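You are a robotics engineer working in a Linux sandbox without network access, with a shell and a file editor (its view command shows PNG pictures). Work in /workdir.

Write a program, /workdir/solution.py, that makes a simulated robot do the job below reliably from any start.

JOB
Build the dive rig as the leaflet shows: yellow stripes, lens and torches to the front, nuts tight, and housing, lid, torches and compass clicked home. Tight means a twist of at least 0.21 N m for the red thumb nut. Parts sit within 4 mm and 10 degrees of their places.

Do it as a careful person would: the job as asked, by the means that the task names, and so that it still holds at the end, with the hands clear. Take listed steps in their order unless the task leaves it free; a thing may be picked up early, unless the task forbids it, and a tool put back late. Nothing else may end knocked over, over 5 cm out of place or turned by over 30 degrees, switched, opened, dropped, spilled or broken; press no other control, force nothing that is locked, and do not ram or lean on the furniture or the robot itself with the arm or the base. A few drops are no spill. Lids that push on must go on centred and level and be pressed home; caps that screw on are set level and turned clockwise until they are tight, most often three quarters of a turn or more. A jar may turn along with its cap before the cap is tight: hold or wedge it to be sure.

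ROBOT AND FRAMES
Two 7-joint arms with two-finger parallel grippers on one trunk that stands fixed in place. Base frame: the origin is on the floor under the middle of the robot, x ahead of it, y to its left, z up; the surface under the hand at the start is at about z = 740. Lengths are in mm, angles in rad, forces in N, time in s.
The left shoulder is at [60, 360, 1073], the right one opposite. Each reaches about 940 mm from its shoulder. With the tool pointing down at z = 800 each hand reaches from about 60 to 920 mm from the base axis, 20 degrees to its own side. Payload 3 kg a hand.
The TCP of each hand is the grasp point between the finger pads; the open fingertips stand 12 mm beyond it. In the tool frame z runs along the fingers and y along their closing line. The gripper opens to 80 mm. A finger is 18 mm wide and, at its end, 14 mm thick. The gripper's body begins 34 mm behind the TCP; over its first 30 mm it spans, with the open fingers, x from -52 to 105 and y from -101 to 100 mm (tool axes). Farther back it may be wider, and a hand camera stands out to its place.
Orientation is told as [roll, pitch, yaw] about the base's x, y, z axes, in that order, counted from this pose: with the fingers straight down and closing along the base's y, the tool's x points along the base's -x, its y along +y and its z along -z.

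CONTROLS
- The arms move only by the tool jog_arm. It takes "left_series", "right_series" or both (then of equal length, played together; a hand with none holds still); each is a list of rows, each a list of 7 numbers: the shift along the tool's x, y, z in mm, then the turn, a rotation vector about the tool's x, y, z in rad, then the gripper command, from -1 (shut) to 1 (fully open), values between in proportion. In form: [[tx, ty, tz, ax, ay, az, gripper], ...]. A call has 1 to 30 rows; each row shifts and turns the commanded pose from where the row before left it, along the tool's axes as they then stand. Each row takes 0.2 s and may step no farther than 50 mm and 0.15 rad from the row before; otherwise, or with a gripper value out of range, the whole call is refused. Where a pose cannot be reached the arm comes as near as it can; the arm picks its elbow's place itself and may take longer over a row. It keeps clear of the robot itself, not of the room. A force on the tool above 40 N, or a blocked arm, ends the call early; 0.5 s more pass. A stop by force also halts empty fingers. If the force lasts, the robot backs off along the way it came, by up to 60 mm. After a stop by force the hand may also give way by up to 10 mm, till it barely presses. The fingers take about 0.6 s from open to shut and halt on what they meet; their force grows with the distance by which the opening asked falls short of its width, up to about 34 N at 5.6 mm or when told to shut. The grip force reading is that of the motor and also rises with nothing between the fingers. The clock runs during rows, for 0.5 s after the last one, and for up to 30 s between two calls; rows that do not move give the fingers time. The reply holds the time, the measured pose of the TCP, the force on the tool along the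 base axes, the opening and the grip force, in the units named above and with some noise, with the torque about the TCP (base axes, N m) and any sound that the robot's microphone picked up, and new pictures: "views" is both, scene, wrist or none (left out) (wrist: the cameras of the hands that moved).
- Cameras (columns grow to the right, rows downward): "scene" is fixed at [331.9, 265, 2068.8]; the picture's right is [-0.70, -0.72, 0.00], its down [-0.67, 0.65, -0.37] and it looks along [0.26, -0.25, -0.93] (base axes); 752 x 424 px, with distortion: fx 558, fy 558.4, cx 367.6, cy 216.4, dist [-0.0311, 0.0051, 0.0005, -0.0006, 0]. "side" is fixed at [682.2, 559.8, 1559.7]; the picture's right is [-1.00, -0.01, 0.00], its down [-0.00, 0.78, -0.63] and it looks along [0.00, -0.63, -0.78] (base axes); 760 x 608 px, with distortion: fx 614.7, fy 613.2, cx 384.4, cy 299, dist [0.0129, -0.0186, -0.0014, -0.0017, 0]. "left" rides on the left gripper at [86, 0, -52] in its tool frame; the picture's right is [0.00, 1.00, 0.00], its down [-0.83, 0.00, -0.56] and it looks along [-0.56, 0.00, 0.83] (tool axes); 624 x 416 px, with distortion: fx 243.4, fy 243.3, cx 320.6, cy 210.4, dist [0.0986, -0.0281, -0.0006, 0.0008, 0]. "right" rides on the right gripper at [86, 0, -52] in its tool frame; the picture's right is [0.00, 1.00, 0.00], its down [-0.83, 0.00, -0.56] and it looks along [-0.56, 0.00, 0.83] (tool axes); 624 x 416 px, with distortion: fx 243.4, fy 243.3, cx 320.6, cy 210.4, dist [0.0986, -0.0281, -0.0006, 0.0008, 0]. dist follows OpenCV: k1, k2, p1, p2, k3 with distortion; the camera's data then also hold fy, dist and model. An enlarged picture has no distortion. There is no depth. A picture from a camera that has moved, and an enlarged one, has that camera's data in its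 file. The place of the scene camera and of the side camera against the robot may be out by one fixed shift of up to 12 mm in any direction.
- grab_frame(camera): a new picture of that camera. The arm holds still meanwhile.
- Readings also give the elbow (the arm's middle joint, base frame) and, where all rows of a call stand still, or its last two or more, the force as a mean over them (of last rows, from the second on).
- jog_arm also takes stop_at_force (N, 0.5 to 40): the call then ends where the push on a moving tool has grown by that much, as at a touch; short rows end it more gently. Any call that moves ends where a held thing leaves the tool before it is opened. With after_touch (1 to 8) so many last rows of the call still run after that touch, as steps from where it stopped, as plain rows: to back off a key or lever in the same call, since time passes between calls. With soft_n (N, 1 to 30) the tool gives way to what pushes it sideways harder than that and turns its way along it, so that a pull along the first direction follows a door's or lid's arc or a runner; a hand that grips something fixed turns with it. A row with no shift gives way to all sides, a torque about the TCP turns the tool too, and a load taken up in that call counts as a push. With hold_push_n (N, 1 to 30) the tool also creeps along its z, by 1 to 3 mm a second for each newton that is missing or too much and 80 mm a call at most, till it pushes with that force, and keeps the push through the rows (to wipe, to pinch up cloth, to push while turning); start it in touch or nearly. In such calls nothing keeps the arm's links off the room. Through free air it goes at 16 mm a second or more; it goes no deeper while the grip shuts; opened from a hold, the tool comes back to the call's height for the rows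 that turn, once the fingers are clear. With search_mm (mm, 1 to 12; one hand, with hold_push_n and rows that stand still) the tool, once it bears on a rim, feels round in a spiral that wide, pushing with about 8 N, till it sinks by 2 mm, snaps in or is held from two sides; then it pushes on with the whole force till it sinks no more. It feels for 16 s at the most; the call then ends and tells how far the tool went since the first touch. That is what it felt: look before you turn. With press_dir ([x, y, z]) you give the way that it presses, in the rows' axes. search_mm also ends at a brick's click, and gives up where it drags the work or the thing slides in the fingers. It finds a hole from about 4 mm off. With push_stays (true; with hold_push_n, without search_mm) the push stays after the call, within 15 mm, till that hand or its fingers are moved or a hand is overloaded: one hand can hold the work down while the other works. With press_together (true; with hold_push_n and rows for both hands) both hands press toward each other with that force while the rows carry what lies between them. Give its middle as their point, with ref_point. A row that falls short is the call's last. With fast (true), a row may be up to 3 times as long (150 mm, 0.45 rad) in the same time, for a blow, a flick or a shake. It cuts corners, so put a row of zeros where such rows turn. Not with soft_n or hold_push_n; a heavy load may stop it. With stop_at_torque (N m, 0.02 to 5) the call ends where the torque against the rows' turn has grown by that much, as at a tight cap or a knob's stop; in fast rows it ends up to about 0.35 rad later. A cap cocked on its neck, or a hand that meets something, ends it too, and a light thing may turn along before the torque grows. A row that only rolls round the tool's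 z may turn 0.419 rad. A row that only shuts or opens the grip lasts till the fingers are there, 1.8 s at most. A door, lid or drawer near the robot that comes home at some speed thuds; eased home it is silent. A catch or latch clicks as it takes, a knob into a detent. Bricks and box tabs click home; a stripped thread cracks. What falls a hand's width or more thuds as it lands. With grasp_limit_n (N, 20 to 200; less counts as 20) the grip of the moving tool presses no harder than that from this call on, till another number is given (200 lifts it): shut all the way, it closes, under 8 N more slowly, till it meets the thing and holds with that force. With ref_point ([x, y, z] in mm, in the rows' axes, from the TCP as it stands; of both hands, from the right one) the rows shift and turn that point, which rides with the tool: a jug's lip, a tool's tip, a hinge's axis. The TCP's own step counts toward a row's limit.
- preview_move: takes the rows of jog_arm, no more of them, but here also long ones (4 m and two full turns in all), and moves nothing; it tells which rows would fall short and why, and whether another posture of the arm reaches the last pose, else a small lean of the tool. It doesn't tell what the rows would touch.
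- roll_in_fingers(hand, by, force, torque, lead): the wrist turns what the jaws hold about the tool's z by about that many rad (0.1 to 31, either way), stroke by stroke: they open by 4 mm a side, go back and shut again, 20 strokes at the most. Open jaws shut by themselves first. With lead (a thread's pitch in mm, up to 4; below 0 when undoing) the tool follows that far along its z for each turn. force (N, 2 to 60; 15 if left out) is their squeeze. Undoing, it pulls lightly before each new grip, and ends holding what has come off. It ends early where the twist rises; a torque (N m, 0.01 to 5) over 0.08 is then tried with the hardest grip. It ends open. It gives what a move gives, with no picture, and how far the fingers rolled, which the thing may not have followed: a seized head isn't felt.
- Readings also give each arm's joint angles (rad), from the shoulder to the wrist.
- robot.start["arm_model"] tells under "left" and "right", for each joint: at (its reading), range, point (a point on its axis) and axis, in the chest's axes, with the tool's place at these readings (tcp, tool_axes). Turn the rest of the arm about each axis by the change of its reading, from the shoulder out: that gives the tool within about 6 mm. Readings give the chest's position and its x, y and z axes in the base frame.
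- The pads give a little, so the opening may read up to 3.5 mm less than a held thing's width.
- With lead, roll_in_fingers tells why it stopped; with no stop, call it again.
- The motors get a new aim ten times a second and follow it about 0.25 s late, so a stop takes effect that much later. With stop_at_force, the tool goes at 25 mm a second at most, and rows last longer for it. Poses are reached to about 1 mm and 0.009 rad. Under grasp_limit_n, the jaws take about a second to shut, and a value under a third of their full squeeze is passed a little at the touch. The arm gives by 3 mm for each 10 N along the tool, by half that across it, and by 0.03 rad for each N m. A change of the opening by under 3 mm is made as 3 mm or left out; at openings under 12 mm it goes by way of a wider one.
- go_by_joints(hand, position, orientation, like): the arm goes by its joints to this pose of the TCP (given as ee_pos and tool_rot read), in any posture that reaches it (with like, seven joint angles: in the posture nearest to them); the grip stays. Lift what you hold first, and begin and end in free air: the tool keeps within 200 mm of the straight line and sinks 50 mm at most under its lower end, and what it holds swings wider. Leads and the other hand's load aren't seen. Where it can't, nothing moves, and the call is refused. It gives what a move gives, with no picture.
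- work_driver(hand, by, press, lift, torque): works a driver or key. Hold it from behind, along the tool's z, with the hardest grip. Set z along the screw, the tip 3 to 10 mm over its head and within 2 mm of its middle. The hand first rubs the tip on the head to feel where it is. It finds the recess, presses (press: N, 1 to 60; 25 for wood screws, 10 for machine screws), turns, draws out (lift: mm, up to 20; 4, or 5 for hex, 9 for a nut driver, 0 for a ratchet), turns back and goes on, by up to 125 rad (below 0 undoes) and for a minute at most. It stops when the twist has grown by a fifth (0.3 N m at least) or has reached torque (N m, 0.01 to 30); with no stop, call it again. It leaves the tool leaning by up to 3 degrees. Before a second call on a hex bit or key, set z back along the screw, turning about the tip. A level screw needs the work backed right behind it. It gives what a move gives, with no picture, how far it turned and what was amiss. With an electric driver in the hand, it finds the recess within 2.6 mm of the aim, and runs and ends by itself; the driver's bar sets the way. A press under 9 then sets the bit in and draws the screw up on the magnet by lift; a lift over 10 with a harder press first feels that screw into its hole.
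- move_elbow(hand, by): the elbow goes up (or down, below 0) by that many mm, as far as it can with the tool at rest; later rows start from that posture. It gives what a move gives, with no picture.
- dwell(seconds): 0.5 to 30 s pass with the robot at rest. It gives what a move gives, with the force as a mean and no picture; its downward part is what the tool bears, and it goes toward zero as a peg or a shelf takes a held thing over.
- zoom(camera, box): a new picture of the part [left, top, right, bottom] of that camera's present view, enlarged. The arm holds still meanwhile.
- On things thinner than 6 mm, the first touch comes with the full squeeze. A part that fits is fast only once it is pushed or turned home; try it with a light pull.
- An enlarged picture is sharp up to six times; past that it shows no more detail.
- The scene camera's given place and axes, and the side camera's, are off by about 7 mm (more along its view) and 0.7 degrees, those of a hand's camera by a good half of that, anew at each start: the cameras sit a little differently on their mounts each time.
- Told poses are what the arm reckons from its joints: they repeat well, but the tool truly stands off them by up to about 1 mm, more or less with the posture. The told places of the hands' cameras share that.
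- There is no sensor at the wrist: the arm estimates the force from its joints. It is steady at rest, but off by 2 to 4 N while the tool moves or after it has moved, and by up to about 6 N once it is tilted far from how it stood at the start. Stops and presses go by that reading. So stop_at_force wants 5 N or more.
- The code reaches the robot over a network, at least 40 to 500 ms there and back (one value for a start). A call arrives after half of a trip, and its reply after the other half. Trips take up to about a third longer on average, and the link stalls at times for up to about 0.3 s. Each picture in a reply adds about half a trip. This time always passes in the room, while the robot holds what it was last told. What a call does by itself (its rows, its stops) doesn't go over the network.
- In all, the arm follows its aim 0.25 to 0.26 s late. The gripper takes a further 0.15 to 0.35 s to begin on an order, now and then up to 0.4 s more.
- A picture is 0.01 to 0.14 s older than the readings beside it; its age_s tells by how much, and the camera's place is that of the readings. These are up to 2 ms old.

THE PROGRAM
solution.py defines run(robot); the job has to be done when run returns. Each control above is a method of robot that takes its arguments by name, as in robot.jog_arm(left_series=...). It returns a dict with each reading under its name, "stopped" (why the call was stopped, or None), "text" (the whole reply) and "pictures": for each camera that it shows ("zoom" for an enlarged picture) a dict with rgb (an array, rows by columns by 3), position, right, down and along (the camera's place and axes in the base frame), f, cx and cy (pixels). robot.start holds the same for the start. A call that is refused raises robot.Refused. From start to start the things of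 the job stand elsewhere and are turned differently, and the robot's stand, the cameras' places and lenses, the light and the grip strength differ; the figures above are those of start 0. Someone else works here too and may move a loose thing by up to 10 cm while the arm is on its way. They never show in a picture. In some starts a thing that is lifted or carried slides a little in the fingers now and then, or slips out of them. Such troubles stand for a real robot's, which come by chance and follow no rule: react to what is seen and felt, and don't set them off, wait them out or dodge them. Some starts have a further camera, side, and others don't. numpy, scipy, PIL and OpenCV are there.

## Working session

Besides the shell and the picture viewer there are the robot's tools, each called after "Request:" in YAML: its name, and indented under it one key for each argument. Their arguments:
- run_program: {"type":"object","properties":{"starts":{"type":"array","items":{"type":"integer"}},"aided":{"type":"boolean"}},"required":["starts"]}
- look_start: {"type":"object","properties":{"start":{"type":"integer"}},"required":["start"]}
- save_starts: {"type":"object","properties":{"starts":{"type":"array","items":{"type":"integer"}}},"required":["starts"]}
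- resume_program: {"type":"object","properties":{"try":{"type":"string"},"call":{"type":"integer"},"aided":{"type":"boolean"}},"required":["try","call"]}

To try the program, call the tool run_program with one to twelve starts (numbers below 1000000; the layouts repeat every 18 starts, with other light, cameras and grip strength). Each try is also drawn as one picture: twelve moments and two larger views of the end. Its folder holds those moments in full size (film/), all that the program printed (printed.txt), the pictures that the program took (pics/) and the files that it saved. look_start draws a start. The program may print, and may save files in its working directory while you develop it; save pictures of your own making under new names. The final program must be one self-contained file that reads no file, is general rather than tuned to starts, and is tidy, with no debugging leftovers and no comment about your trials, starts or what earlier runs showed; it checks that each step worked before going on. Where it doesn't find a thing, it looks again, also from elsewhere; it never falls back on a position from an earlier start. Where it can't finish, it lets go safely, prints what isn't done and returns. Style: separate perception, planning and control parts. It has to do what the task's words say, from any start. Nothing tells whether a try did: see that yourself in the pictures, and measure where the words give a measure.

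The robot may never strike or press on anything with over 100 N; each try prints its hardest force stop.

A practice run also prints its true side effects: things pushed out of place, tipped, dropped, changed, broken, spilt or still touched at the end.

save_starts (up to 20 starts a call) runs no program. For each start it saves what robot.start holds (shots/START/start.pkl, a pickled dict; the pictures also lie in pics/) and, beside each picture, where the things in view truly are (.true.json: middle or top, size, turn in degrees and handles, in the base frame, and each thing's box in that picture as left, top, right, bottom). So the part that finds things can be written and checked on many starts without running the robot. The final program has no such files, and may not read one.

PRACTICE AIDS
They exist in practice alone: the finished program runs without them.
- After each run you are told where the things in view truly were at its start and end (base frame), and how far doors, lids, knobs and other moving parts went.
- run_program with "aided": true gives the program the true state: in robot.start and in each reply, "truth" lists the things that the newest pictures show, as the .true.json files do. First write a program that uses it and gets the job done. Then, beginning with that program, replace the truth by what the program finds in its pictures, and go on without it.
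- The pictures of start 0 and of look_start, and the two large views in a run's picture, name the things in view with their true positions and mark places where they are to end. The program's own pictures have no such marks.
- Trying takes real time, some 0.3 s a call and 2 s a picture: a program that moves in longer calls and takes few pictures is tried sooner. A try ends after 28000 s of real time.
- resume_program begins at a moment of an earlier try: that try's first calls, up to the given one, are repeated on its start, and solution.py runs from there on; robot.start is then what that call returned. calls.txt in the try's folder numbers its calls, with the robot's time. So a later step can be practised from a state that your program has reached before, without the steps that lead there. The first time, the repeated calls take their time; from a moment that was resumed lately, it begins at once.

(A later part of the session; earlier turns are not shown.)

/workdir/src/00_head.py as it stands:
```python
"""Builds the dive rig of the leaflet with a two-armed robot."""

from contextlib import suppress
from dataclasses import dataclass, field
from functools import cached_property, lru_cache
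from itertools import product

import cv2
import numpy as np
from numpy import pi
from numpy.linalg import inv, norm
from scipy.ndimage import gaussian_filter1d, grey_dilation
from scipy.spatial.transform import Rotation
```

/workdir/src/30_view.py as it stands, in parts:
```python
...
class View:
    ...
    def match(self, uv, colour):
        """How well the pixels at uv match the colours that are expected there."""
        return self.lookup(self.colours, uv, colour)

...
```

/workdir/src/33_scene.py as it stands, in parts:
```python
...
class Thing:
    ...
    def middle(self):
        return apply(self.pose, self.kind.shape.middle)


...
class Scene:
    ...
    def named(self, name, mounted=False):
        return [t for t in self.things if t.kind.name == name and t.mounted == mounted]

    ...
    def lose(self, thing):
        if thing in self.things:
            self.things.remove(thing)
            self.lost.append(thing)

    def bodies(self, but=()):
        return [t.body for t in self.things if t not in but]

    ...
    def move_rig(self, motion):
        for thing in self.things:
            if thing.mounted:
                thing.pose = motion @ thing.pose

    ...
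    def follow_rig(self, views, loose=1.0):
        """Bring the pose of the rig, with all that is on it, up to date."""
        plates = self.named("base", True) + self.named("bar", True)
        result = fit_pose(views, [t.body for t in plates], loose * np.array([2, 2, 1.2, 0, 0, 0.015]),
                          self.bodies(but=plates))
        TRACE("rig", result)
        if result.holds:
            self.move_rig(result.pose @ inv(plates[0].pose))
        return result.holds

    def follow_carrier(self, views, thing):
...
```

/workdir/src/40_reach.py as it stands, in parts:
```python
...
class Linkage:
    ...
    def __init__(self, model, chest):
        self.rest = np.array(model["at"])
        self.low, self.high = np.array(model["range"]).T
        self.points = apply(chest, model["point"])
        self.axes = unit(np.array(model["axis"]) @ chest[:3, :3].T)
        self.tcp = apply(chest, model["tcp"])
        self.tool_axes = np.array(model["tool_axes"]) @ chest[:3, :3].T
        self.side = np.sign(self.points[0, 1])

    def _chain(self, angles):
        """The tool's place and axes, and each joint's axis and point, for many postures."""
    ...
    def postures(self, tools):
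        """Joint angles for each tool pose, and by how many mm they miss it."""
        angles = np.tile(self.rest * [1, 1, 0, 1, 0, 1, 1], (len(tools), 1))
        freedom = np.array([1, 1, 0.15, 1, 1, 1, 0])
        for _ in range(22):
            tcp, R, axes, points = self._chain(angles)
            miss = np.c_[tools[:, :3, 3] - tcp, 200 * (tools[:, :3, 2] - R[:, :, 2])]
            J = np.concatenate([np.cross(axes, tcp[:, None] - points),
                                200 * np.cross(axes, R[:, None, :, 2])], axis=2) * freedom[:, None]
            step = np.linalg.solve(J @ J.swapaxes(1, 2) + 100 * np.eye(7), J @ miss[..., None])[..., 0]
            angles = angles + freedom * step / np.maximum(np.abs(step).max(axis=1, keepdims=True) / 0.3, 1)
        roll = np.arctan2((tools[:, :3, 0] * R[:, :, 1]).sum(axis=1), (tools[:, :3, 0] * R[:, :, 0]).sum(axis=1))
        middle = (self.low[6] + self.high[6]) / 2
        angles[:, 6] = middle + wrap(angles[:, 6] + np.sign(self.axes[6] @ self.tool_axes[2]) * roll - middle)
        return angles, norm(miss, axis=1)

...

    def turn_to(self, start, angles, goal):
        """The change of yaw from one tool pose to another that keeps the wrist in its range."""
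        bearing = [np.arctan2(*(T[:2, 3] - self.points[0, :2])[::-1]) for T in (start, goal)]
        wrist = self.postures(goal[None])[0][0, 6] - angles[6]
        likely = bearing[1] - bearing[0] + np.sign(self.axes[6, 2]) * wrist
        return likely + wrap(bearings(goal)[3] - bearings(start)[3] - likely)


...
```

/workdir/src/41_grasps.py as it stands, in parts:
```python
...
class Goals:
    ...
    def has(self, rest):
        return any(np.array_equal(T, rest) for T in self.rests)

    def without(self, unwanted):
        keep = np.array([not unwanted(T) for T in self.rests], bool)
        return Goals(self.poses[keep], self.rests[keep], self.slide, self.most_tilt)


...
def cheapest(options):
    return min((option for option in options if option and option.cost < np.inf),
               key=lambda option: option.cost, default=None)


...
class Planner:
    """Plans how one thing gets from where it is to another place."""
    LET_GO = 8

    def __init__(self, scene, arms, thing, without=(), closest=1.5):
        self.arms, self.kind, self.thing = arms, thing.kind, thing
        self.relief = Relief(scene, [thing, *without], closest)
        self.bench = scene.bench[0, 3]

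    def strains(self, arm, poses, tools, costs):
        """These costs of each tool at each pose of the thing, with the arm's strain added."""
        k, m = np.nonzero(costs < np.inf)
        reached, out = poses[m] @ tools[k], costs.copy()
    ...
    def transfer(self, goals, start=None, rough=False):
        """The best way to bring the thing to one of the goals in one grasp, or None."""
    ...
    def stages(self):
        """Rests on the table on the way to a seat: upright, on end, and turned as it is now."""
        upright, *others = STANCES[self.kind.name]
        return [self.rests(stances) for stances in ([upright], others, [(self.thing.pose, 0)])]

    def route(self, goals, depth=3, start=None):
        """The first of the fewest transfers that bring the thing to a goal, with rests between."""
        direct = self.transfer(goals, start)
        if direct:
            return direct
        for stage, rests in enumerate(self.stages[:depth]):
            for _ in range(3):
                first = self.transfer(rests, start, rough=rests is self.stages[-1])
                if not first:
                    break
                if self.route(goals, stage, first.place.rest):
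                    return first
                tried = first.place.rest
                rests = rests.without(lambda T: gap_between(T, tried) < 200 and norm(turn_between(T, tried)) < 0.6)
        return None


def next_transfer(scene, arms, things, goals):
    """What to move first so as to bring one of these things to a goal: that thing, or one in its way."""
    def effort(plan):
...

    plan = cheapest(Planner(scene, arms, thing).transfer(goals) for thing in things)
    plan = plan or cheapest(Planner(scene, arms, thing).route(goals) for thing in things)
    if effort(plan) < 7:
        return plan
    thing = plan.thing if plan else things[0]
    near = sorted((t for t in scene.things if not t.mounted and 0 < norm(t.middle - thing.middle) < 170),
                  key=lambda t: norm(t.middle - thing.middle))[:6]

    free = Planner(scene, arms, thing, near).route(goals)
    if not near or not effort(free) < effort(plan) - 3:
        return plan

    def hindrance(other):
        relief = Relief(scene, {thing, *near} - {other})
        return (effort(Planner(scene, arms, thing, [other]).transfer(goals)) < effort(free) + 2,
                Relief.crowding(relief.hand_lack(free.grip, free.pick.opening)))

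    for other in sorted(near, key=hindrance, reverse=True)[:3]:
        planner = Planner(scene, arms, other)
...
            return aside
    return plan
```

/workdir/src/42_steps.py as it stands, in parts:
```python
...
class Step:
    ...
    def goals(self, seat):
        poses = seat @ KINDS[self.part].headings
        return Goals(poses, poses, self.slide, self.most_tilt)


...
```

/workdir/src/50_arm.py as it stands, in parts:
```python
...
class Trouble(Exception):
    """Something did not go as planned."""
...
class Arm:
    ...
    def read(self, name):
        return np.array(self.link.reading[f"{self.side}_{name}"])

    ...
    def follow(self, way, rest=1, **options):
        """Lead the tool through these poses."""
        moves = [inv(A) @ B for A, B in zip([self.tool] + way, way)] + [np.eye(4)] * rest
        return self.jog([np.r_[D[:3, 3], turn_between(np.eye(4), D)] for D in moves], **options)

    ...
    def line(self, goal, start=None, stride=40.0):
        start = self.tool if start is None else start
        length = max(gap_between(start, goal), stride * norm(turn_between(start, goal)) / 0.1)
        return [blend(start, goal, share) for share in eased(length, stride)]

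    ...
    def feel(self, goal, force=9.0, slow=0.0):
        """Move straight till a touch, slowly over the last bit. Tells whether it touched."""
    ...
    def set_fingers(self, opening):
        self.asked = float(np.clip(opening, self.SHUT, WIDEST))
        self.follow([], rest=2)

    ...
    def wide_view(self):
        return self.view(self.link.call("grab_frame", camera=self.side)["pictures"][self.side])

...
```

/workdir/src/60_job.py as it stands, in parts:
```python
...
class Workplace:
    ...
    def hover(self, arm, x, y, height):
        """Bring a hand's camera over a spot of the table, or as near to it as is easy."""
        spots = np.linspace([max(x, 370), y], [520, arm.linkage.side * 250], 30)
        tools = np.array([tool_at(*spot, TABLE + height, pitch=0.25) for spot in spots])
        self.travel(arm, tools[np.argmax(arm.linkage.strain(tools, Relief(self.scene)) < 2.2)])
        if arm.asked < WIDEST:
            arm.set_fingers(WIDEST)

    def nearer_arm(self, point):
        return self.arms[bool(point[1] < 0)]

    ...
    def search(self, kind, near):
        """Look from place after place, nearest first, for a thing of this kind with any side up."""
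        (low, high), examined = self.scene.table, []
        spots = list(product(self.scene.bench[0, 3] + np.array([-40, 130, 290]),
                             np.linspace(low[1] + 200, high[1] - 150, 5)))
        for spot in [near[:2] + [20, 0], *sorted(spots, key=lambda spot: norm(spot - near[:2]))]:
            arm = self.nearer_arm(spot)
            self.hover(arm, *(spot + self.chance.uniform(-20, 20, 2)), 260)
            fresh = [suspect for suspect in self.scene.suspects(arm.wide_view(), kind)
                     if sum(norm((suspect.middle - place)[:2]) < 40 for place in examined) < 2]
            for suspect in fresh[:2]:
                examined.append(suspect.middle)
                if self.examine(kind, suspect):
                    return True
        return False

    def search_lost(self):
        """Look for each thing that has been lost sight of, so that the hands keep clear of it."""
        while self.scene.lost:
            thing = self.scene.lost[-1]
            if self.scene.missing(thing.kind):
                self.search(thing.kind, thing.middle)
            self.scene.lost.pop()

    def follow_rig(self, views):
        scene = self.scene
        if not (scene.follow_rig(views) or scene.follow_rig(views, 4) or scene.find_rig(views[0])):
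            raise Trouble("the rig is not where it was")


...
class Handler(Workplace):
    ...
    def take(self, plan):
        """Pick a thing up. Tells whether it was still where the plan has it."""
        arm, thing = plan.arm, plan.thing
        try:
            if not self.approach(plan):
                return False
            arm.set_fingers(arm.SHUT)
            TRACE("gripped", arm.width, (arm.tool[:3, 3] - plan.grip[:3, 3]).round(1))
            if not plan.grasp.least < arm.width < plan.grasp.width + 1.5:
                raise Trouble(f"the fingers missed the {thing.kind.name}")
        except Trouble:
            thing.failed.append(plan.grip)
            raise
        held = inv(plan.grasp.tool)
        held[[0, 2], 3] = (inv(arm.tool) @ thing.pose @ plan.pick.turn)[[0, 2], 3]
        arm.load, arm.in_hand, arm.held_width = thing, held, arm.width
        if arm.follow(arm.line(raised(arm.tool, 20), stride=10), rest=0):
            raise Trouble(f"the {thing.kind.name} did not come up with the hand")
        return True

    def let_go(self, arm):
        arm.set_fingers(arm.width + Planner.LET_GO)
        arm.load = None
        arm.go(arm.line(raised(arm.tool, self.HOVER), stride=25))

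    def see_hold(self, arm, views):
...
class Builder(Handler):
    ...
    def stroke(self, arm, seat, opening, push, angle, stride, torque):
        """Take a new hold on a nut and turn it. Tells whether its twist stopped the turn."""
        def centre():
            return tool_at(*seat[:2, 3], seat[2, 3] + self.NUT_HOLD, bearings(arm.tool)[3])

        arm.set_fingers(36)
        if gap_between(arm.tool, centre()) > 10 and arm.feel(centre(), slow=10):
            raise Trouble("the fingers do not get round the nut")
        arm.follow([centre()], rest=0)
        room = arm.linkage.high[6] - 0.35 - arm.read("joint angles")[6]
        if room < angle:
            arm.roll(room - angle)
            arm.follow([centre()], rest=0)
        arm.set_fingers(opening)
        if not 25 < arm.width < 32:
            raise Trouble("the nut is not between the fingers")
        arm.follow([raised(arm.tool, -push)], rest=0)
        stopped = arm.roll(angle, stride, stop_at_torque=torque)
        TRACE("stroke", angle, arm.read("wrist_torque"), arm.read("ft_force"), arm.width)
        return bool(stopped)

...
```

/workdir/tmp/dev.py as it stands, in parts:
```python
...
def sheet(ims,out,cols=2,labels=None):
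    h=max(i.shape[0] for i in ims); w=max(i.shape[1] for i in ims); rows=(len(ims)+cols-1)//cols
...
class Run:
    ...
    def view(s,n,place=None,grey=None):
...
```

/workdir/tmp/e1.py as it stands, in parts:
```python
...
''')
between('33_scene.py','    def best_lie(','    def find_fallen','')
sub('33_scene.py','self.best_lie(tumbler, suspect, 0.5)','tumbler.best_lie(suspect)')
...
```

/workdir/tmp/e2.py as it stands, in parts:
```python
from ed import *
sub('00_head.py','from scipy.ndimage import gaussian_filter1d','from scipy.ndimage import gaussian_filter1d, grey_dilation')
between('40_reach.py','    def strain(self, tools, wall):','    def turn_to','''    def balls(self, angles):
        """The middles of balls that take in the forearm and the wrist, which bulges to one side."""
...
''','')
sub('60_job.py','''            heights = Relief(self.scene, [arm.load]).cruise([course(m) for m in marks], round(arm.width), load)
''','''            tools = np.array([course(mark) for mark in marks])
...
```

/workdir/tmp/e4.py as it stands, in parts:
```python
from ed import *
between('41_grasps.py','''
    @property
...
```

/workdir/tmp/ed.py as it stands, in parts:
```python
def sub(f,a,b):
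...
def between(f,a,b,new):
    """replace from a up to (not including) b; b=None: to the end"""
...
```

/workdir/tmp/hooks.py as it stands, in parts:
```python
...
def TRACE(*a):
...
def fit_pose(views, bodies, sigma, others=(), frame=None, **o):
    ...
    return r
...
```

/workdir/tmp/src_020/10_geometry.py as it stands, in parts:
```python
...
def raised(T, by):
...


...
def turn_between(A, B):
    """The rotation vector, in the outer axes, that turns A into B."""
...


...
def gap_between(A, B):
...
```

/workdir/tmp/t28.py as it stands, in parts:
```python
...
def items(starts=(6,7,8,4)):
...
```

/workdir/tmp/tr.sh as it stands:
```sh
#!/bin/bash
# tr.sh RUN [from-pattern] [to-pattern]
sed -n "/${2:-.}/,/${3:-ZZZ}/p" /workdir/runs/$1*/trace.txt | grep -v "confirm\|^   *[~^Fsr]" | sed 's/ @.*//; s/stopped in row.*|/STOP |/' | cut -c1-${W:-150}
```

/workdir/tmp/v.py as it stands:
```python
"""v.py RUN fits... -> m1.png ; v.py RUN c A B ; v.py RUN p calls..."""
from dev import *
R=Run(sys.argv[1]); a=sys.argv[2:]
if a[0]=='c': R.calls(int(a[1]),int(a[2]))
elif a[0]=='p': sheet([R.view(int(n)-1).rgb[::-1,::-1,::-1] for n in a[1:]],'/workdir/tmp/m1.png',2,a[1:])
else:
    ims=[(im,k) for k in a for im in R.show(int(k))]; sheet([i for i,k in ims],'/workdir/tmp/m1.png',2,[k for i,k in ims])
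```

```bash
cd /workdir/tmp; W=170 bash tr.sh 023_start28 | grep -v "suspect" | grep -B14 -A8 "TROUBLE the nut is not"; echo ------; W=170 bash tr.sh 023_start21 "= base" "= 1_camera" | grep -v "suspect" | head -70
```

```text
[388] drop 0.00 0.00
[390]    ! jog_arm 721.40 STOP | 
[390] inserted 13.80 [ 0.6  0.  -0.2] -0.20
[391]    ! jog_arm 737.00  | the right tool went since the first touch: [-1.8, -7.5, 0.5]
[391] felt [-2.5 -7.2  8.2] [ 7.8 -1.1 11.7]
[399] stroke 5 [-0.02  0.11 -0.06] [0.9 1.  0.5] 27.90
[406] stroke 5 [ 0.06  0.27 -0.04] [1.2 1.9 0.1] 28.30
[413] stroke 5 [-0.02  0.36  0.05] [ 2.1  1.4 -0.2] 27.80
[420] stroke 5 [-0.09  0.24  0.01] [ 1.6  1.5 -1. ] 28.20
[427] stroke 5 [ 0.04  0.07 -0.01] [0.8 0.9 1. ] 27.80
[434] stroke 5 [-0.14  0.08  0.02] [0.1 2.4 0. ] 28.30
[441] stroke 5 [-0.06  0.1  -0.07] [0.5 1.6 0.4] 27.80
[448] stroke 5 [ 0.09  0.21 -0.07] [ 0.7  0.2 -0.5] 28.30
[455] stroke 5 [ 0.03  0.33 -0.05] [ 2.1  2.  -0.7] 27.80
[460] TROUBLE the nut is not between the fingers
[460] ===== T460 t=852.8 cpu 87
[471] fallen nut #297 e0.63 c0.90 n547 in1.0 x=-0.013,-0.006,-0.02,-0.004,0.003
[471] plan nut True 1.20 0.00 w 29.80
[474] take nut right [391.59 -56.38 875.38   3.12   0.    -0.01] 46 [ -6.5 -49.8]
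[479] gripped 28.60 [-0.4 -0.   0.6]
[481]    ! jog_arm 895.80 STOP | 
[481] TROUBLE the right arm did not get through (stopped in row 26 (right hand): the held thing left the tool; the commanded pose is now the measured one)
[481] ===== T481 t=895.8 cpu 92
------
[26] ===== base t=35.3 cpu 16
[26] plan base True 5.60 0.00 w 48
[29] take base right [640.84 -15.78 766.17  -0.07   0.02   0.24] 64 [-11.3 -48.4]
[34] gripped 48.00 [-0.2 -0.1 -0. ]
[35]    ! jog_arm 79.60 STOP | 
[35] TROUBLE the base did not come up with the hand
[35] ===== T35 t=79.6 cpu 26
[47] fallen base #165 e0.67 c0.73 n2706 in1.0 x=0.014,0.002,-0.017,0,0.072,-0
[47] plan base True 5.60 0.00 w 48
[50] take base right [640.34 -15.47 766.03  -0.07   0.02   0.24] 64 [-11.1 -48.1]
[55] gripped 48.00 [-0.   0.2 -0. ]
[58] held base #170 e0.70 c0.83 n619 in0.7 x=0.11,-0.086,0.05,-0.002,0.001,0.002
[60]    ! jog_arm 134.50 STOP | 
[60] set down [-0.1 -0.5 -0.7] -1.30
[63] ===== 0_housing t=138.4 cpu 35
[63] plan housing True 4.90 0.00 w 38
[65] elbow [ -45.1 -430.  1374. ] [ 5. 80. 10.] [ -43.  -398.9 1380. ]
[68] take housing left [693.98 295.55 781.98   1.58  -0.37  -0.  ] 54 [ -9.1 -17.5]
[73] gripped 37.40 [ 0.2 -0.3  0. ]
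[77] held housing #182 e0.63 c0.87 n1028 in1.0 x=-0.067,-0.075,-0.07,0.001,0.006,-0.004
[77] rig #183 e0.68 c0.87 n1136 in1.0 x=1.43,0.54,0.55,0.002
[77] miss [ 1.3  -2.86] [ 0.013 -0.001  0.001] 80.20
[78]    ! jog_arm 184.40 STOP | 
[80] TROUBLE the housing has slipped out of the fingers
[80] ===== T80 t=184.4 cpu 43
[95] fallen housing None
[102] fallen housing #283 e0.50 c0.92 n1310 in1.0 x=0.003,-0.012,0.1,-0,0.002,0.001
[102] plan housing False 18.90 0.00 w 60.68
[113] fallen housing #340 e0.57 c0.88 n2306 in1.0 x=0,-0,-0,0,0,-0
[113] plan housing True 6.40 0.00 w 38
[116] take housing right [428.99  -7.63 788.25  -1.61   0.32  -0.02] 54 [-12.9 -16.9]
[121] gripped 37.40 [-0.3 -0.  -0. ]
[125] held housing #349 e0.65 c0.97 n1016 in1.0 x=-0.41,-0.048,0.023,-0,0.007,0.009
[125] rig #350 e0.18 c0.29 n1110 in0.9 x=-1.28,-1.44,-0.48,0.005
[125] rig #351 e0.50 c0.48 n1258 in0.9 x=-1.17,11.9,-0.96,-0.038
[125] rig #352 e0.26 c0.39 n670 in0.4 x=11.4,9.88,-1.1,-0.12
[125] TROUBLE the rig is not where it was
[125] ===== T125 t=313.2 cpu 84
[128] held housing #353 e0.64 c0.93 n508 in1.0 x=-0.24,-0.079,0.2,0.001,0.006,0.001
[130]    ! jog_arm 327.50 STOP | 
[130] set down [ 0.3 -0.2 -0.2] 2.50
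[133] plan housing True 4.80 0.00 w 38
[137] take housing right [ 419.48 -300.32  777.62    1.57   -0.37   -0.  ] 54 [-22.1 -51.7]
[142] gripped 37.40 [0.2 0.7 0.8]
[146] held housing #357 e0.62 c0.96 n1024 in1.0 x=-0.23,-0.079,-0.21,0.003,0.003,-0.003
[146] rig #358 e0.21 c0.28 n1261 in1.0 x=0.77,-2.16,-0.23,0.011
[146] rig #359 e0.53 c0.54 n1299 in1.0 x=0.63,12.9,-1.03,-0.036
[146] miss [13.01 -1.86] [ 0.005  0.005 -0.043] 126.41
[150] held housing #362 e0.65 c0.87 n1024 in1.0 x=0.12,0.12,-0.24,0.001,0.002,0
[150] rig #363 e0.54 c0.64 n1024 in0.9 x=-0.081,-0.78,0.2,-0.001
[150] miss [-0.04 -0.43] [-0.003 -0.    -0.002] 14.09
[150] drop 0.00 0.00
[153]    ! jog_arm 379.00 STOP | 
[153] inserted 1.70 [0.3 0.8 1.9] 0.60
[154]    ! jog_arm 382.20 STOP | heard: snap
[154] pressed [-0.6 -0.4  2.6] 1
[158] seated housing #364 e0.69 c0.85 n1098 in1.0 x=0.22,0.087,1.16,0.009,-0.012,-0.002
[158] ===== 1_camera t=385.9 cpu 87
```

```bash
cd /workdir/tmp; W=170 bash tr.sh 023_start28 "= 9_nut" | grep -v "suspect" | head -14; python v.py 023_start28 c 388 400 | cut -c1-170;  python - <<'E'
from dev import *
R=Run('023_start28'); n=[k for k,(a,b,c) in enumerate(R.log) if a in('zoom','grab_frame') and 380<k<476]; print(n)
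sheet([R.view(k).rgb[::-1,::-1,::-1] for k in (387,n[n.index(387)+1],468,470)],'m1.png')
E
```

```text
[259] ===== 9_nut t=496.8 cpu 83
[259] plan nut True 1.20 0.00 w 29.80
[261] elbow [ 213. -252. 1341.] [ 13. -83.  12.] [ 215.9 -276.1 1347.2]
[263] take nut right [ 622.19 -274.9   759.91    0.      0.     -0.  ] 46 [ -2.9 -33.2]
[268] gripped 29.10 [0.5 0.  0.6]
[272] held nut #257 e0.84 c1.00 n216 in1.0 x=0.35,-0.011,-0.52,0,0.006,-0
[272] rig #258 e0.72 c0.87 n1691 in1.0 x=-1.59,-0.9,0.64,-0.003
[272] miss [-0.31  1.3 ] [-0.002 -0.003 -0.001] 40.37
[275] held nut #259 e0.80 c1.00 n216 in1.0 x=0.11,0.016,-0.091,0,0.001,-0
[275] rig #260 e0.71 c0.90 n1303 in1.0 x=0.085,0.26,-0.32,0
[275] miss [0.03 0.35] [-0.002 -0.004 -0.003] 21.08
[275] drop 0.00 0.00
[278]    ! jog_arm 531.80 STOP | 
[278] inserted 7.70 [-0.5  1.5  1.8] 0.30
389 jog_ r 2 [-0.1  0.5  3.3] 9.0 t 719.2 [421.9, -91.1, 890.2] [0.0, -0.011, -0.518] F [1.2, 1.8, -0.2] M [-0.04, 0.11, 0.01] w 28.5 
390 jog_ r 8 [0.1 0.5 7.4] 9.0 t 721.4 [421.6, -90.3, 885.6] [-0.005, -0.009, -0.511] F [0.6, 0.0, -0.2] M [0.11, 0.17, -0.05] w 28.5 STOP
391 jog_ r 2 [0. 0. 0.]  t 737.0 [419.6, -97.9, 880.0] [0.005, -0.012, -0.511] F [7.8, -1.1, 11.7] M [0.01, 0.27, -0.01] w 28.5 
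392 jog_ r 2 [0. 0. 0.]  t 739.4 [420.3, -98.2, 879.8] [0.004, -0.009, -0.512] F [0.2, 0.7, -0.3] M [0.11, 0.14, 0.04] w 36.4 
393 jog_ r 2 [0. 0. 0.]  t 740.4 [420.3, -98.2, 879.8] [0.004, -0.009, -0.512] F [0.2, 0.7, -0.2] M [0.12, 0.14, 0.02] w 36.4 
394 jog_ r 1 [2.7 7.4 5.1]  t 741.2 [417.5, -91.2, 869.5] [-0.007, -0.004, -0.511] F [-0.1, -2.4, 1.4] M [0.11, 0.2, -0.08] w 36.8 
395 jog_ r 12 [0. 0. 0.]  t 744.2 [418.8, -90.4, 871.9] [-0.004, -0.004, -2.401] F [4.9, -0.9, 2.6] M [0.14, 0.27, -0.09] w 36.0 
396 jog_ r 1 [ 2.   2.  -2.8]  t 745.0 [421.7, -91.6, 873.0] [0.004, -0.005, -2.4] F [3.0, -1.2, 0.3] M [0.05, 0.09, -0.08] w 35.9 
397 jog_ r 2 [0. 0. 0.]  t 746.5 [420.4, -91.3, 872.8] [0.004, -0.005, -2.4] F [0.7, 0.8, 0.7] M [0.07, 0.1, -0.03] w 27.9 
398 jog_ r 1 [ 0. -0.  1.]  t 747.3 [420.2, -91.1, 871.7] [0.004, -0.005, -2.4] F [1.5, 0.5, 0.7] M [0.05, 0.18, 0.01] w 27.9 
399 jog_ r 14 [0. 0. 0.]  t 750.8 [420.3, -90.8, 871.6] [-0.003, -0.003, -1.124] F [0.9, 1.0, 0.5] M [-0.02, 0.11, -0.06] w 27.9 
400 jog_ r 2 [0. 0. 0.]  t 752.2 [420.3, -90.7, 871.6] [-0.004, -0.004, -1.119] F [0.7, 1.1, 0.3] M [-0.04, 0.07, -0.07] w 35.9 
[383, 384, 386, 387, 464, 466, 468, 470, 473]
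```

View /workdir/tmp/m1.png

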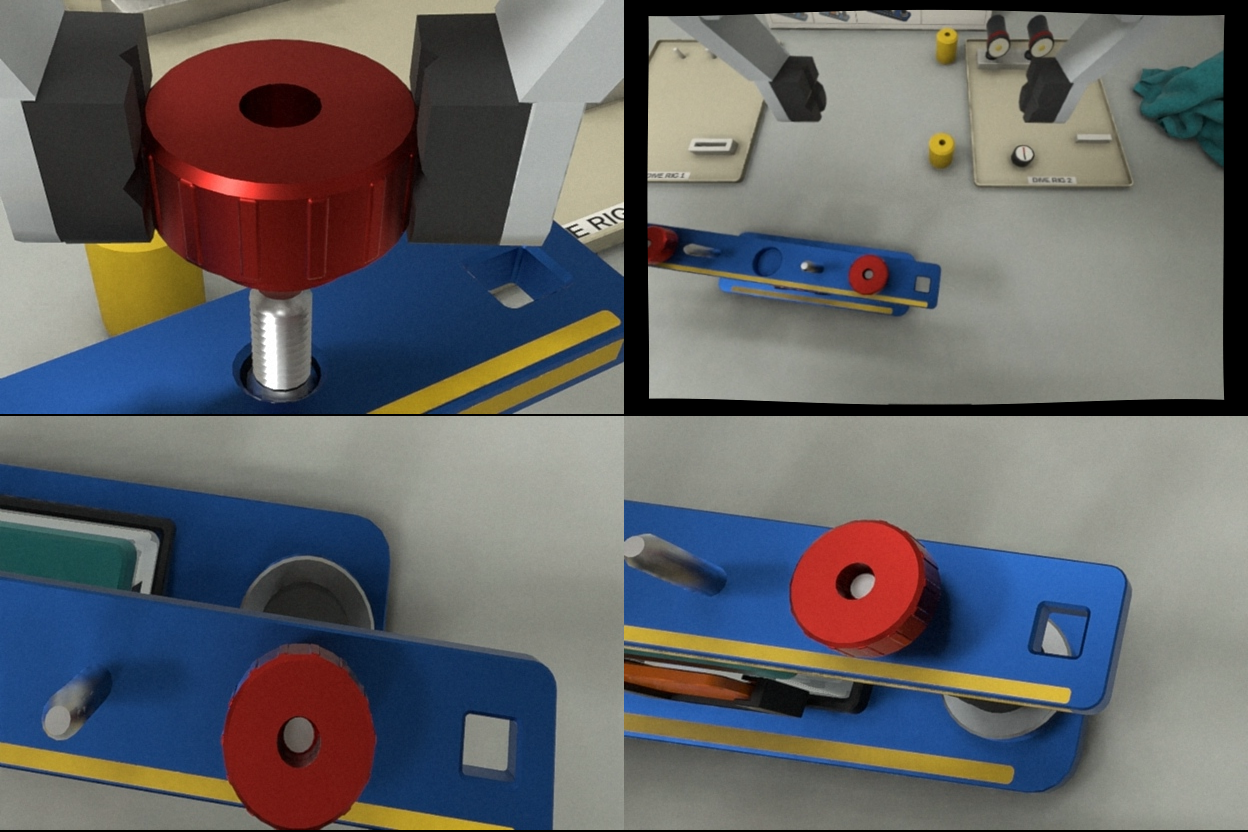

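```bash
cd /workdir/tmp; python v.py 023_start28 c 448 483 | cut -c1-170; W=170 bash tr.sh 023_start28 "T481" | grep -v "suspect" | head -30
```

```text
448 jog_ r 14 [0. 0. 0.]  t 835.1 [421.4, -90.2, 873.1] [0.002, 0.005, -1.129] F [0.7, 0.2, -0.5] M [0.09, 0.21, -0.07] w 28.3 
449 jog_ r 2 [0. 0. 0.]  t 836.5 [421.4, -90.2, 873.1] [0.002, 0.005, -1.131] F [0.7, 1.3, -0.6] M [-0.05, 0.21, -0.08] w 36.3 
450 jog_ r 1 [-0.3  0.1 -1.6]  t 837.4 [421.5, -90.1, 875.3] [0.004, -0.003, -1.131] F [1.8, 2.1, 0.4] M [-0.1, 0.28, -0.1] w 36.3 
451 jog_ r 14 [0. 0. 0.]  t 840.8 [422.7, -90.7, 875.0] [0.003, 0.004, -2.394] F [4.1, 0.9, 0.2] M [-0.03, 0.17, -0.05] w 35.9 
452 jog_ r 1 [-0.6 -0.9  0.3]  t 841.6 [421.8, -90.6, 875.2] [0.004, -0.003, -2.393] F [5.6, -0.6, 1.1] M [-0.04, 0.29, 0.01] w 35.7 
453 jog_ r 2 [0. 0. 0.]  t 843.0 [420.4, -90.3, 875.3] [0.003, -0.004, -2.402] F [2.0, 1.3, -0.8] M [0.03, 0.31, 0.02] w 27.8 
454 jog_ r 1 [ 0. -0.  1.]  t 843.9 [420.4, -90.4, 874.2] [0.003, -0.004, -2.402] F [2.6, 1.5, 0.1] M [0.05, 0.36, 0.02] w 27.8 
455 jog_ r 14 [0. 0. 0.]  t 847.3 [420.4, -89.2, 873.6] [-0.005, 0.0, -1.119] F [2.1, 2.0, -0.7] M [0.03, 0.33, -0.05] w 27.8 
456 jog_ r 2 [0. 0. 0.]  t 848.5 [420.6, -89.5, 873.5] [-0.005, 0.0, -1.119] F [2.9, 1.8, -0.1] M [0.04, 0.37, -0.02] w 35.7 
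457 jog_ r 1 [-1.3  0.5 -1.2]  t 849.3 [420.9, -90.4, 875.0] [0.004, 0.0, -1.119] F [1.6, 1.1, -0.2] M [0.09, 0.24, -0.08] w 35.7 
458 jog_ r 3 [0. 0. 0.]  t 850.5 [421.4, -90.8, 875.0] [0.0, -0.004, -0.321] F [2.0, 1.0, -0.8] M [-0.02, 0.32, -0.03] w 35.7 
459 jog_ r 1 [-0.1  0.4  0.3]  t 851.3 [421.6, -91.0, 875.1] [0.002, -0.004, -0.326] F [1.4, 1.1, -0.8] M [-0.03, 0.23, -0.03] w 35.7 
460 jog_ r 2 [0. 0. 0.]  t 852.8 [421.6, -91.0, 875.1] [0.0, -0.004, -0.328] F [1.3, 1.2, -0.6] M [-0.03, 0.23, -0.03] w 0.0 
461 jog_ r 2 [0. 0. 0.]  t 854.0 [421.6, -91.0, 875.1] [0.0, -0.004, -0.328] F [1.3, 1.2, -0.6] M [-0.02, 0.22, -0.03] w 7.9 
462 jog_ r 6 [ -0.3   0.  -70. ]  t 855.8 [422.1, -90.8, 944.9] [0.0, -0.004, -0.328] F [1.9, 0.5, 0.0] M [0.04, 0.25, -0.04] w 7.9 
463 jog_ r 8 [-20.4  -4.7 -57.2]  t 858.2 [448.0, -99.7, 999.3] [0.002, 0.253, 0.0] F [1.9, 0.1, 0.1] M [0.18, 0.15, 0.05] w 7.9 
464 jog_ r 2 [0. 0. 0.]  t 860.2 [447.9, -99.6, 999.6] [0.002, 0.253, 0.0] F [2.2, -0.3, 1.5] M [0.23, 0.13, 0.01] w 80.0 
466 jog_ r 7 [ 34.6 133.6  19.6]  t 863.4 [408.2, 34.2, 990.3] [0.002, 0.253, 0.0] F [1.4, 0.7, 1.1] M [0.16, 0.14, -0.06] w 80.0 
468 jog_ r 7 [-98.4 -90.2 -24.5]  t 865.7 [511.0, -56.1, 989.0] [-0.004, 0.251, 0.0] F [1.5, 0.9, 0.8] M [0.1, 0.22, -0.08] w 80.0 
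470 jog_ r 7 [ 98.4 -89.9  25. ]  t 868.1 [409.3, -146.7, 988.8] [0.007, 0.249, 0.004] F [2.0, 0.5, 0.6] M [0.15, 0.3, -0.02] w 80.0 
472 jog_ r 29 [-59.4  13.1  45.8]  t 877.8 [389.3, -56.3, 944.9] [0.0, 0.012, 3.126] F [1.1, 0.5, -1.5] M [0.08, 0.17, -0.02] w 80.0 
473 jog_ r 2 [0. 0. 0.]  t 878.9 [389.3, -56.1, 945.1] [0.0, 0.012, 3.126] F [1.3, 0.3, -1.2] M [0.12, 0.17, -0.03] w 76.0 
475 jog_ r 2 [0. 0. 0.]  t 880.4 [389.3, -56.1, 945.1] [0.0, 0.012, 3.126] F [1.3, 0.2, -1.3] M [0.13, 0.17, -0.03] w 46.0 
476 jog_ r 7 [ 1.7  0.3 47.7] 9.0 t 883.1 [391.6, -56.7, 897.4] [0.0, 0.012, 3.126] F [1.6, 1.1, 0.6] M [-0.03, 0.16, 0.07] w 46.0 
478 jog_ r 12 [-0.4 -0.4 21.8] 9.0 t 886.5 [391.1, -56.0, 876.2] [0.0, 0.012, 3.117] F [1.9, 1.2, 0.2] M [-0.06, 0.19, -0.05] w 46.0 
479 jog_ r 2 [0. 0. 0.]  t 888.4 [391.1, -56.3, 876.2] [-0.002, 0.016, 3.115] F [0.7, 0.5, -0.1] M [-0.01, 0.07, -0.06] w 28.6 
480 jog_ r 4 [  0.3  -0.  -20. ]  t 889.9 [392.0, -56.5, 895.1] [0.005, 0.016, 3.117] F [2.1, 2.3, -11.2] M [-0.47, 0.07, -0.09] w 28.9 
481 jog_ r 26 [ 20.9 -14.  -17.8]  t 895.8 [415.8, -84.8, 914.3] [0.01, 0.0, 0.138] F [0.8, 0.2, -0.2] M [0.19, 0.08, -0.01] w 0.0 STOP
482 jog_ r 2 [0. 0. 0.]  t 896.9 [415.9, -84.6, 914.1] [0.01, 0.0, 0.138] F [0.9, -0.6, 0.6] M [0.31, 0.1, -0.01] w 0.0 
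483 jog_ r 2 [0. 0. 0.]  t 898.3 [415.9, -84.6, 914.1] [0.01, 0.0, 0.138] F [1.0, -0.6, 0.6] M [0.3, 0.1, -0.01] w 7.9 
[481] ===== T481 t=895.8 cpu 92
[493] fallen nut #326 e0.69 c0.93 n553 in1.0 x=0.013,-0.001,-0.011,-0,0.3
[502] stroke 5 [ 0.03  0.21 -0.04] [0.5 4.4 0.5] 29.50
[509] stroke 5 [ 0.09  0.26 -0.02] [1.2 2.4 1.4] 28.60
[516]    ! jog_arm 958.60 STOP | 
[516] stroke 5 [ 0.17  0.16 -0.09] [1.8 1.  1.3] 28.60
[523]    ! jog_arm 968.90 STOP | 
[523] stroke 0.80 [-0.15  0.35 -0.18] [2.2 2.9 0.1] 28.30
[530]    ! jog_arm 979.50 STOP | 
[530] stroke 0.80 [-0.08  0.43 -0.24] [ 1.1 -0.2  1.8] 28.30
[534] seated nut #328 e0.76 c0.86 n254 in1.0 x=-0.9,-1.82,0.65,-0.013,-0.002
[534] ===== 11_compass t=982.4 cpu 97
[534] plan compass True 1.40 0.00 w 29.80
[537] take compass right [ 567.86 -240.72  765.17    2.61    0.     -0.  ] 46 [ -8.2 -48.4]
[542] gripped 27.80 [ 0.4 -0.4  0.1]
[546] held compass #333 e0.77 c0.89 n338 in1.0 x=0.88,-0.003,-0.68,0.004,-0.005,-0.007
[546] rig #334 e0.69 c0.82 n1644 in1.0 x=0.003,-5.76,-0.11,0.039
[546] carrier bar #335 e0.73 c0.91 n1250 in1.0 x=-0.003,0.024,-0.029,-0
[546] miss [-4.88 -0.59] [0.006 0.003 0.029] 41.78
[550] held compass #336 e0.73 c0.86 n338 in1.0 x=0.13,0.026,-0.1,0.001,0.002,0.002
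[550] rig #337 e0.71 c0.89 n1316 in1.0 x=-0.01,0.023,-0.075,0.001
[550] carrier bar #338 e0.74 c0.92 n914 in0.9 x=-0.034,0.01,-0.009,-0.002
[550] miss [ 0.15 -0.23] [-0.002 -0.004  0.004] 10.96
[550] drop 0.00 0.00
[553]    ! jog_arm 1024.90 STOP | 
[553] inserted 1.60 [0.8 1.1 0.4] -0.50
[554]    ! jog_arm 1027.70 STOP | heard: snap
[554] pressed [0.  1.  1.9] 3
[558] seated compass #339 e0.77 c0.96 n394 in1.0 x=0.024,-0.31,0.49,0.003,-0.004,-0.001
[558] ===== 12_float t=1031.2 cpu 102
```

```bash
cd /workdir/tmp; cat > t39.py <<'E'
from dev import *
import re,collections
D=collections.defaultdict(list)
for d in sorted(glob.glob('/workdir/runs/023_*')):
    R=Run(d.split('/')[-1]); name=None
    for l in open(d+'/trace.txt'):
        m=re.match(r'\[(\d+)\] take (\w+) (\w+)',l)
        if m: name,h=m[2],m[3]
        m=re.match(r'\[(\d+)\] gripped',l)
        if m:
            n=int(m[1]); D[name].append(round(R.log[n][2][h+'_ft_force'][2]-R.log[n-2][2][h+'_ft_force'][2],1))
for k,v in D.items(): print(k,sorted(v))
E
python t39.py
```

```text
base [-9.0, -8.0, -7.4, -7.3, -6.2, -6.2, -5.7, -4.9, 0.3]
grip [-5.3, -4.4, -4.0, -3.8, -3.7, -3.7, -3.5, -3.3, -3.3, -3.2, -2.4, -2.4, -2.4, -2.1, -2.1, -1.9, -1.8, -0.8, 0.0, 1.0]
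housing [-4.2, -4.0, -4.0, -3.5, -2.8, -2.0, -2.0, -1.8, -0.9, -0.5]
camera [-4.7, -4.3, -4.0, -3.7, -3.7, -3.3, -2.5, -2.4, -2.0, -1.5]
lid [-3.3, -2.9, -2.6, -2.6, -2.6, -2.3, -1.4, -1.1, -0.9, -0.8]
filter [-2.9, -2.8, -2.5, -2.3, -2.0, -1.9, -0.6, -0.3]
weight [-5.8, -5.0, -5.0, -4.9, -4.8, -4.5, -3.8, -3.6, -3.5, -3.0, -2.8, -2.7, -2.3, -1.9, -1.7, -1.3]
bar [-5.8, -5.0, -3.7, -3.6, -3.5, -2.8, -2.3, 0.8]
nut [-11.4, -4.2, -3.0, -3.0, -2.5, -2.5, -2.5, -2.2, -2.1, -2.0, -2.0, -1.6, -1.1, -0.9, -0.9, -0.7, -0.6, -0.6, -0.3, -0.3]
compass [-3.9, -3.4, -2.6, -1.7, -1.4, -0.6, 0.6]
float [-3.1, -3.0, -2.9, -2.8, -2.2, -2.1, -2.1, -2.0, -0.9, -0.7, -0.3, -0.1, 0.3, 0.7]
torch [-4.0, -3.5, -3.5, -3.1, -3.0, -2.9, -2.9, -2.8, -2.8, -2.7, -2.3, -1.5, -1.4, -1.3, 0.3, 0.4, 0.8]
```

```bash
cd /workdir/tmp; cat > e5.py <<'E'
from ed import *
sub('40_reach.py','''        self.side = np.sign(self.points[0, 1])
''','''        self.side = np.sign(self.points[0, 1])
        self.roll_sign = np.sign(self.axes[6] @ self.tool_axes[2])
''')
sub('40_reach.py','np.sign(self.axes[6] @ self.tool_axes[2]) * roll','self.roll_sign * roll')
sub('40_reach.py','''    def turn_to(''','''    def roll_room(self, angles):
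        """How far the tool can still turn about its own axis in the positive sense."""
        return self.high[6] - angles[6] if self.roll_sign > 0 else angles[6] - self.low[6]

    def turn_to(''')
sub('60_job.py','arm.linkage.high[6] - 0.35 - arm.read("joint angles")[6]','arm.linkage.roll_room(arm.read("joint angles")) - 0.35')
sub('60_job.py','''        """Look for each thing that has been lost sight of, so that the hands keep clear of it."""
''','''        """Look for each thing that has been lost sight of, and at the rig, which may have moved with it."""
        for base in self.scene.named("base", mounted=True) if self.scene.lost else ():
            arm = self.nearer_arm(self.scene.lost[-1].middle)
            self.hover(arm, *base.middle[:2] + self.chance.uniform([30, -40], [90, 40]), 290)
            self.follow_rig([arm.wide_view()])
''')
sub('33_scene.py','''        result = fit_pose(views, [t.body for t in plates], loose * np.array([2, 2, 1.2, 0, 0, 0.015]),
                          self.bodies(but=plates))
        TRACE("rig", result)
        if result.holds:
            self.move_rig(result.pose @ inv(plates[0].pose))
        return result.holds
''','''        motion = np.eye(4)
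        for scale in sorted({loose, 1.0}, reverse=True):
            others = [(t.kind.shape, motion @ t.pose if t.mounted else t.pose) for t in self.things if t not in plates]
            result = fit_pose(views, [(t.kind.shape, motion @ t.pose) for t in plates],
                              [2 * scale, 2 * scale, 1.2, 0, 0, 0.015 * scale], others)
            motion = result.pose @ inv(plates[0].pose)
            TRACE("rig", result)
        if result.holds:
            self.move_rig(motion)
        return result.holds
''')
between('41_grasps.py','    def route(','def next_transfer','''    def route(self, goals, depth=3, start=None):
        """The first transfer of a way to a goal, with rests between where need be, at the whole way's cost."""
        best = self.transfer(goals, start)
        for stage, rests in enumerate(self.stages[:depth] if not best or best.cost > self.AWKWARD else ()):
            for _ in range(3):
                first = self.transfer(rests, start, rough=rests is self.stages[-1])
                then = first and self.route(goals, stage, first.place.rest)
                if not first or then:
                    break
                tried = first.place.rest
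                rests = rests.without(lambda T: gap_between(T, tried) < 200 and norm(turn_between(T, tried)) < 0.6)
            if then:
                return cheapest([best, replace(first, cost=first.cost + then.cost + 1)])
        return best


''')
sub('41_grasps.py','''    LET_GO = 8
''','''    LET_GO = 8
    AWKWARD = 10
''')
sub('00_head.py','import dataclass, field','import dataclass, field, replace')
sub('41_grasps.py','''        return np.inf if plan is None else plan.cost + 4 * (not goals.has(plan.place.rest))
''','''        return plan.cost if plan else np.inf
''')
sub('41_grasps.py','''    plan = plan or cheapest(Planner(scene, arms, thing).route(goals) for thing in things)
''','''    if effort(plan) > Planner.AWKWARD:
        plan = cheapest(Planner(scene, arms, thing).route(goals) for thing in things)
''')
sub('60_job.py','''        if arm.follow(arm.line(raised(arm.tool, 20), stride=10), rest=0):
            raise Trouble(f"the {thing.kind.name} did not come up with the hand")
        return True
''','''        if arm.follow(arm.line(raised(arm.tool, 20), stride=10), rest=0):
            raise Trouble(f"the {thing.kind.name} did not come up with the hand")
        if free - arm.push > 8.5 and thing.kind.name != "base":
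            arm.feel(plan.grip, force=20)
            self.scene.lose(thing)
            self.let_go(arm)
            raise Trouble(f"the {thing.kind.name} is caught on something")
        return True
''')
sub('60_job.py','''                return False
            arm.set_fingers(arm.SHUT)
''','''                return False
            free = arm.push
            arm.set_fingers(arm.SHUT)
''')
E
python e5.py; sed -n '/^def next_transfer/,$p' ../src/41_grasps.py; python t31.py | cut -c1-200
```

```text
def next_transfer(scene, arms, things, goals):
    """What to move first so as to bring one of these things to a goal: that thing, or one in its way."""
    def effort(plan):
        return plan.cost if plan else np.inf

    plan = cheapest(Planner(scene, arms, thing).transfer(goals) for thing in things)
    if effort(plan) > Planner.AWKWARD:
        plan = cheapest(Planner(scene, arms, thing).route(goals) for thing in things)
    if effort(plan) < 7:
        return plan
    thing = plan.thing if plan else things[0]
    near = sorted((t for t in scene.things if not t.mounted and 0 < norm(t.middle - thing.middle) < 170),
                  key=lambda t: norm(t.middle - thing.middle))[:6]

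    free = Planner(scene, arms, thing, near).route(goals)
    if not near or not effort(free) < effort(plan) - 3:
        return plan

    def hindrance(other):
        relief = Relief(scene, {thing, *near} - {other})
        return (effort(Planner(scene, arms, thing, [other]).transfer(goals)) < effort(free) + 2,
                Relief.crowding(relief.hand_lack(free.grip, free.pick.opening)))

    for other in sorted(near, key=hindrance, reverse=True)[:3]:
        planner = Planner(scene, arms, other)
        aside = planner.transfer(planner.rests(STANCES[other.kind.name][:1], clear_of=[thing]))
        if aside and aside.cost < effort(plan) - 3:
            return aside
    return plan
grip 0 True 1s  l c4.8 w29 0.63>-0.88 g0.06 T| l c1.4 w29 0.21>0.21 d1
float 0 True 1s  r c4.3 w36 0.84>-0.58 g0.15 T| r c0.6 w36 0.10>0.10
torch 0 True 0s  r c8.4 w56 0.78>-0.63
torch 1 True 1s  r c3.8 w30 0.21>0.21 T| r c2.2 w30 0.94>-0.63
torch 2 True 0s  r c6.4 w30 0.94>-0.63 T| r c0.7 w30 0.00>0.00
filter 0 False 1s  NONE
nut 0 True 0s  r c5.9 w30 -0.31>0.76 g0.50 T| r c1.1 w30 0.00>0.00
nut 1 True 1s  r c12.9 w30 0.84>-0.41 g0.32 T| r c7.4 w30 0.73>-0.34 g0.50 T| r c1.1 w30 0.00>0.00
compass 0 True 7s  r c18.0 w19 0.48>-0.34 g0.18 T| r c6.6 w30 0.73>-0.34 g0.50 T| r c1.7 w30 0.00>0.00
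compass 1 True 4s  r c12.9 w30 -0.31>0.90 g0.36 T| r c7.6 w30 -0.21>0.86 g0.50 T| r c1.7 w30 0.00>0.00
lid 0 True 6s  l c26.8 w38 0.63>-0.90 g0.04 T| l c11.7 w38 -0.52>0.80 g0.25 T| l c4.8 w38 0.52>0.52
lid 1 True 4s  l c26.5 w16 0.94>-0.61 g0.02 T| l c11.4 w38 -0.63>0.69 g0.25 T| l c4.8 w38 0.52>0.52
camera 0 True 12s  l c9.8 w64 0.84>-0.61 g0.13 T| l c3.8 w64 0.63>0.63 d15
camera 1 True 5s  l c11.9 w64 -0.42>0.90 g0.25 T| l c5.3 w26 0.31>0.31 d15
camera 2 True 9s  l c16.8 w26 -0.52>0.97 g0.08 T| l c9.7 w26 -0.63>0.94 T| l c3.2 w26 0.31>0.31 d15
camera 3 True 5s  l c9.5 w26 -0.63>0.94 T| l c3.4 w26 0.37>0.37 d16
housing 0 True 11s  l c22.1 w38 0.84>-0.74 g0.08 T| l c10.5 w38 -0.63>0.94 T| l c3.8 w38 0.37>0.37
housing 1 True 4s  l c22.4 w38 0.94>-0.55 g0.08 T| l c10.2 w38 0.73>-0.64 g0.20 T| l c3.8 w38 0.37>0.37
housing 2 True 4s  l c25.5 w47 0.63>-0.86 g0.08 T| l c11.9 w38 -0.63>0.94 T| l c3.8 w38 0.37>0.37
housing 3 True 4s  l c15.0 w38 -0.21>0.96 g0.40 T| l c4.2 w38 0.37>0.37
weight 0 True 4s  l c11.5 w46 -0.33>0.76 g0.60 T| l c5.3 w46 0.00>0.00 d78
weight 1 True 1s  l c5.0 w46 -0.20>0.10 d79
bar 0 True 2s  r c19.4 w8 0.84>-0.43 g0.30 T| r c1.9 w36 0.00>0.00
bar 1 False 1s  NONE
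```

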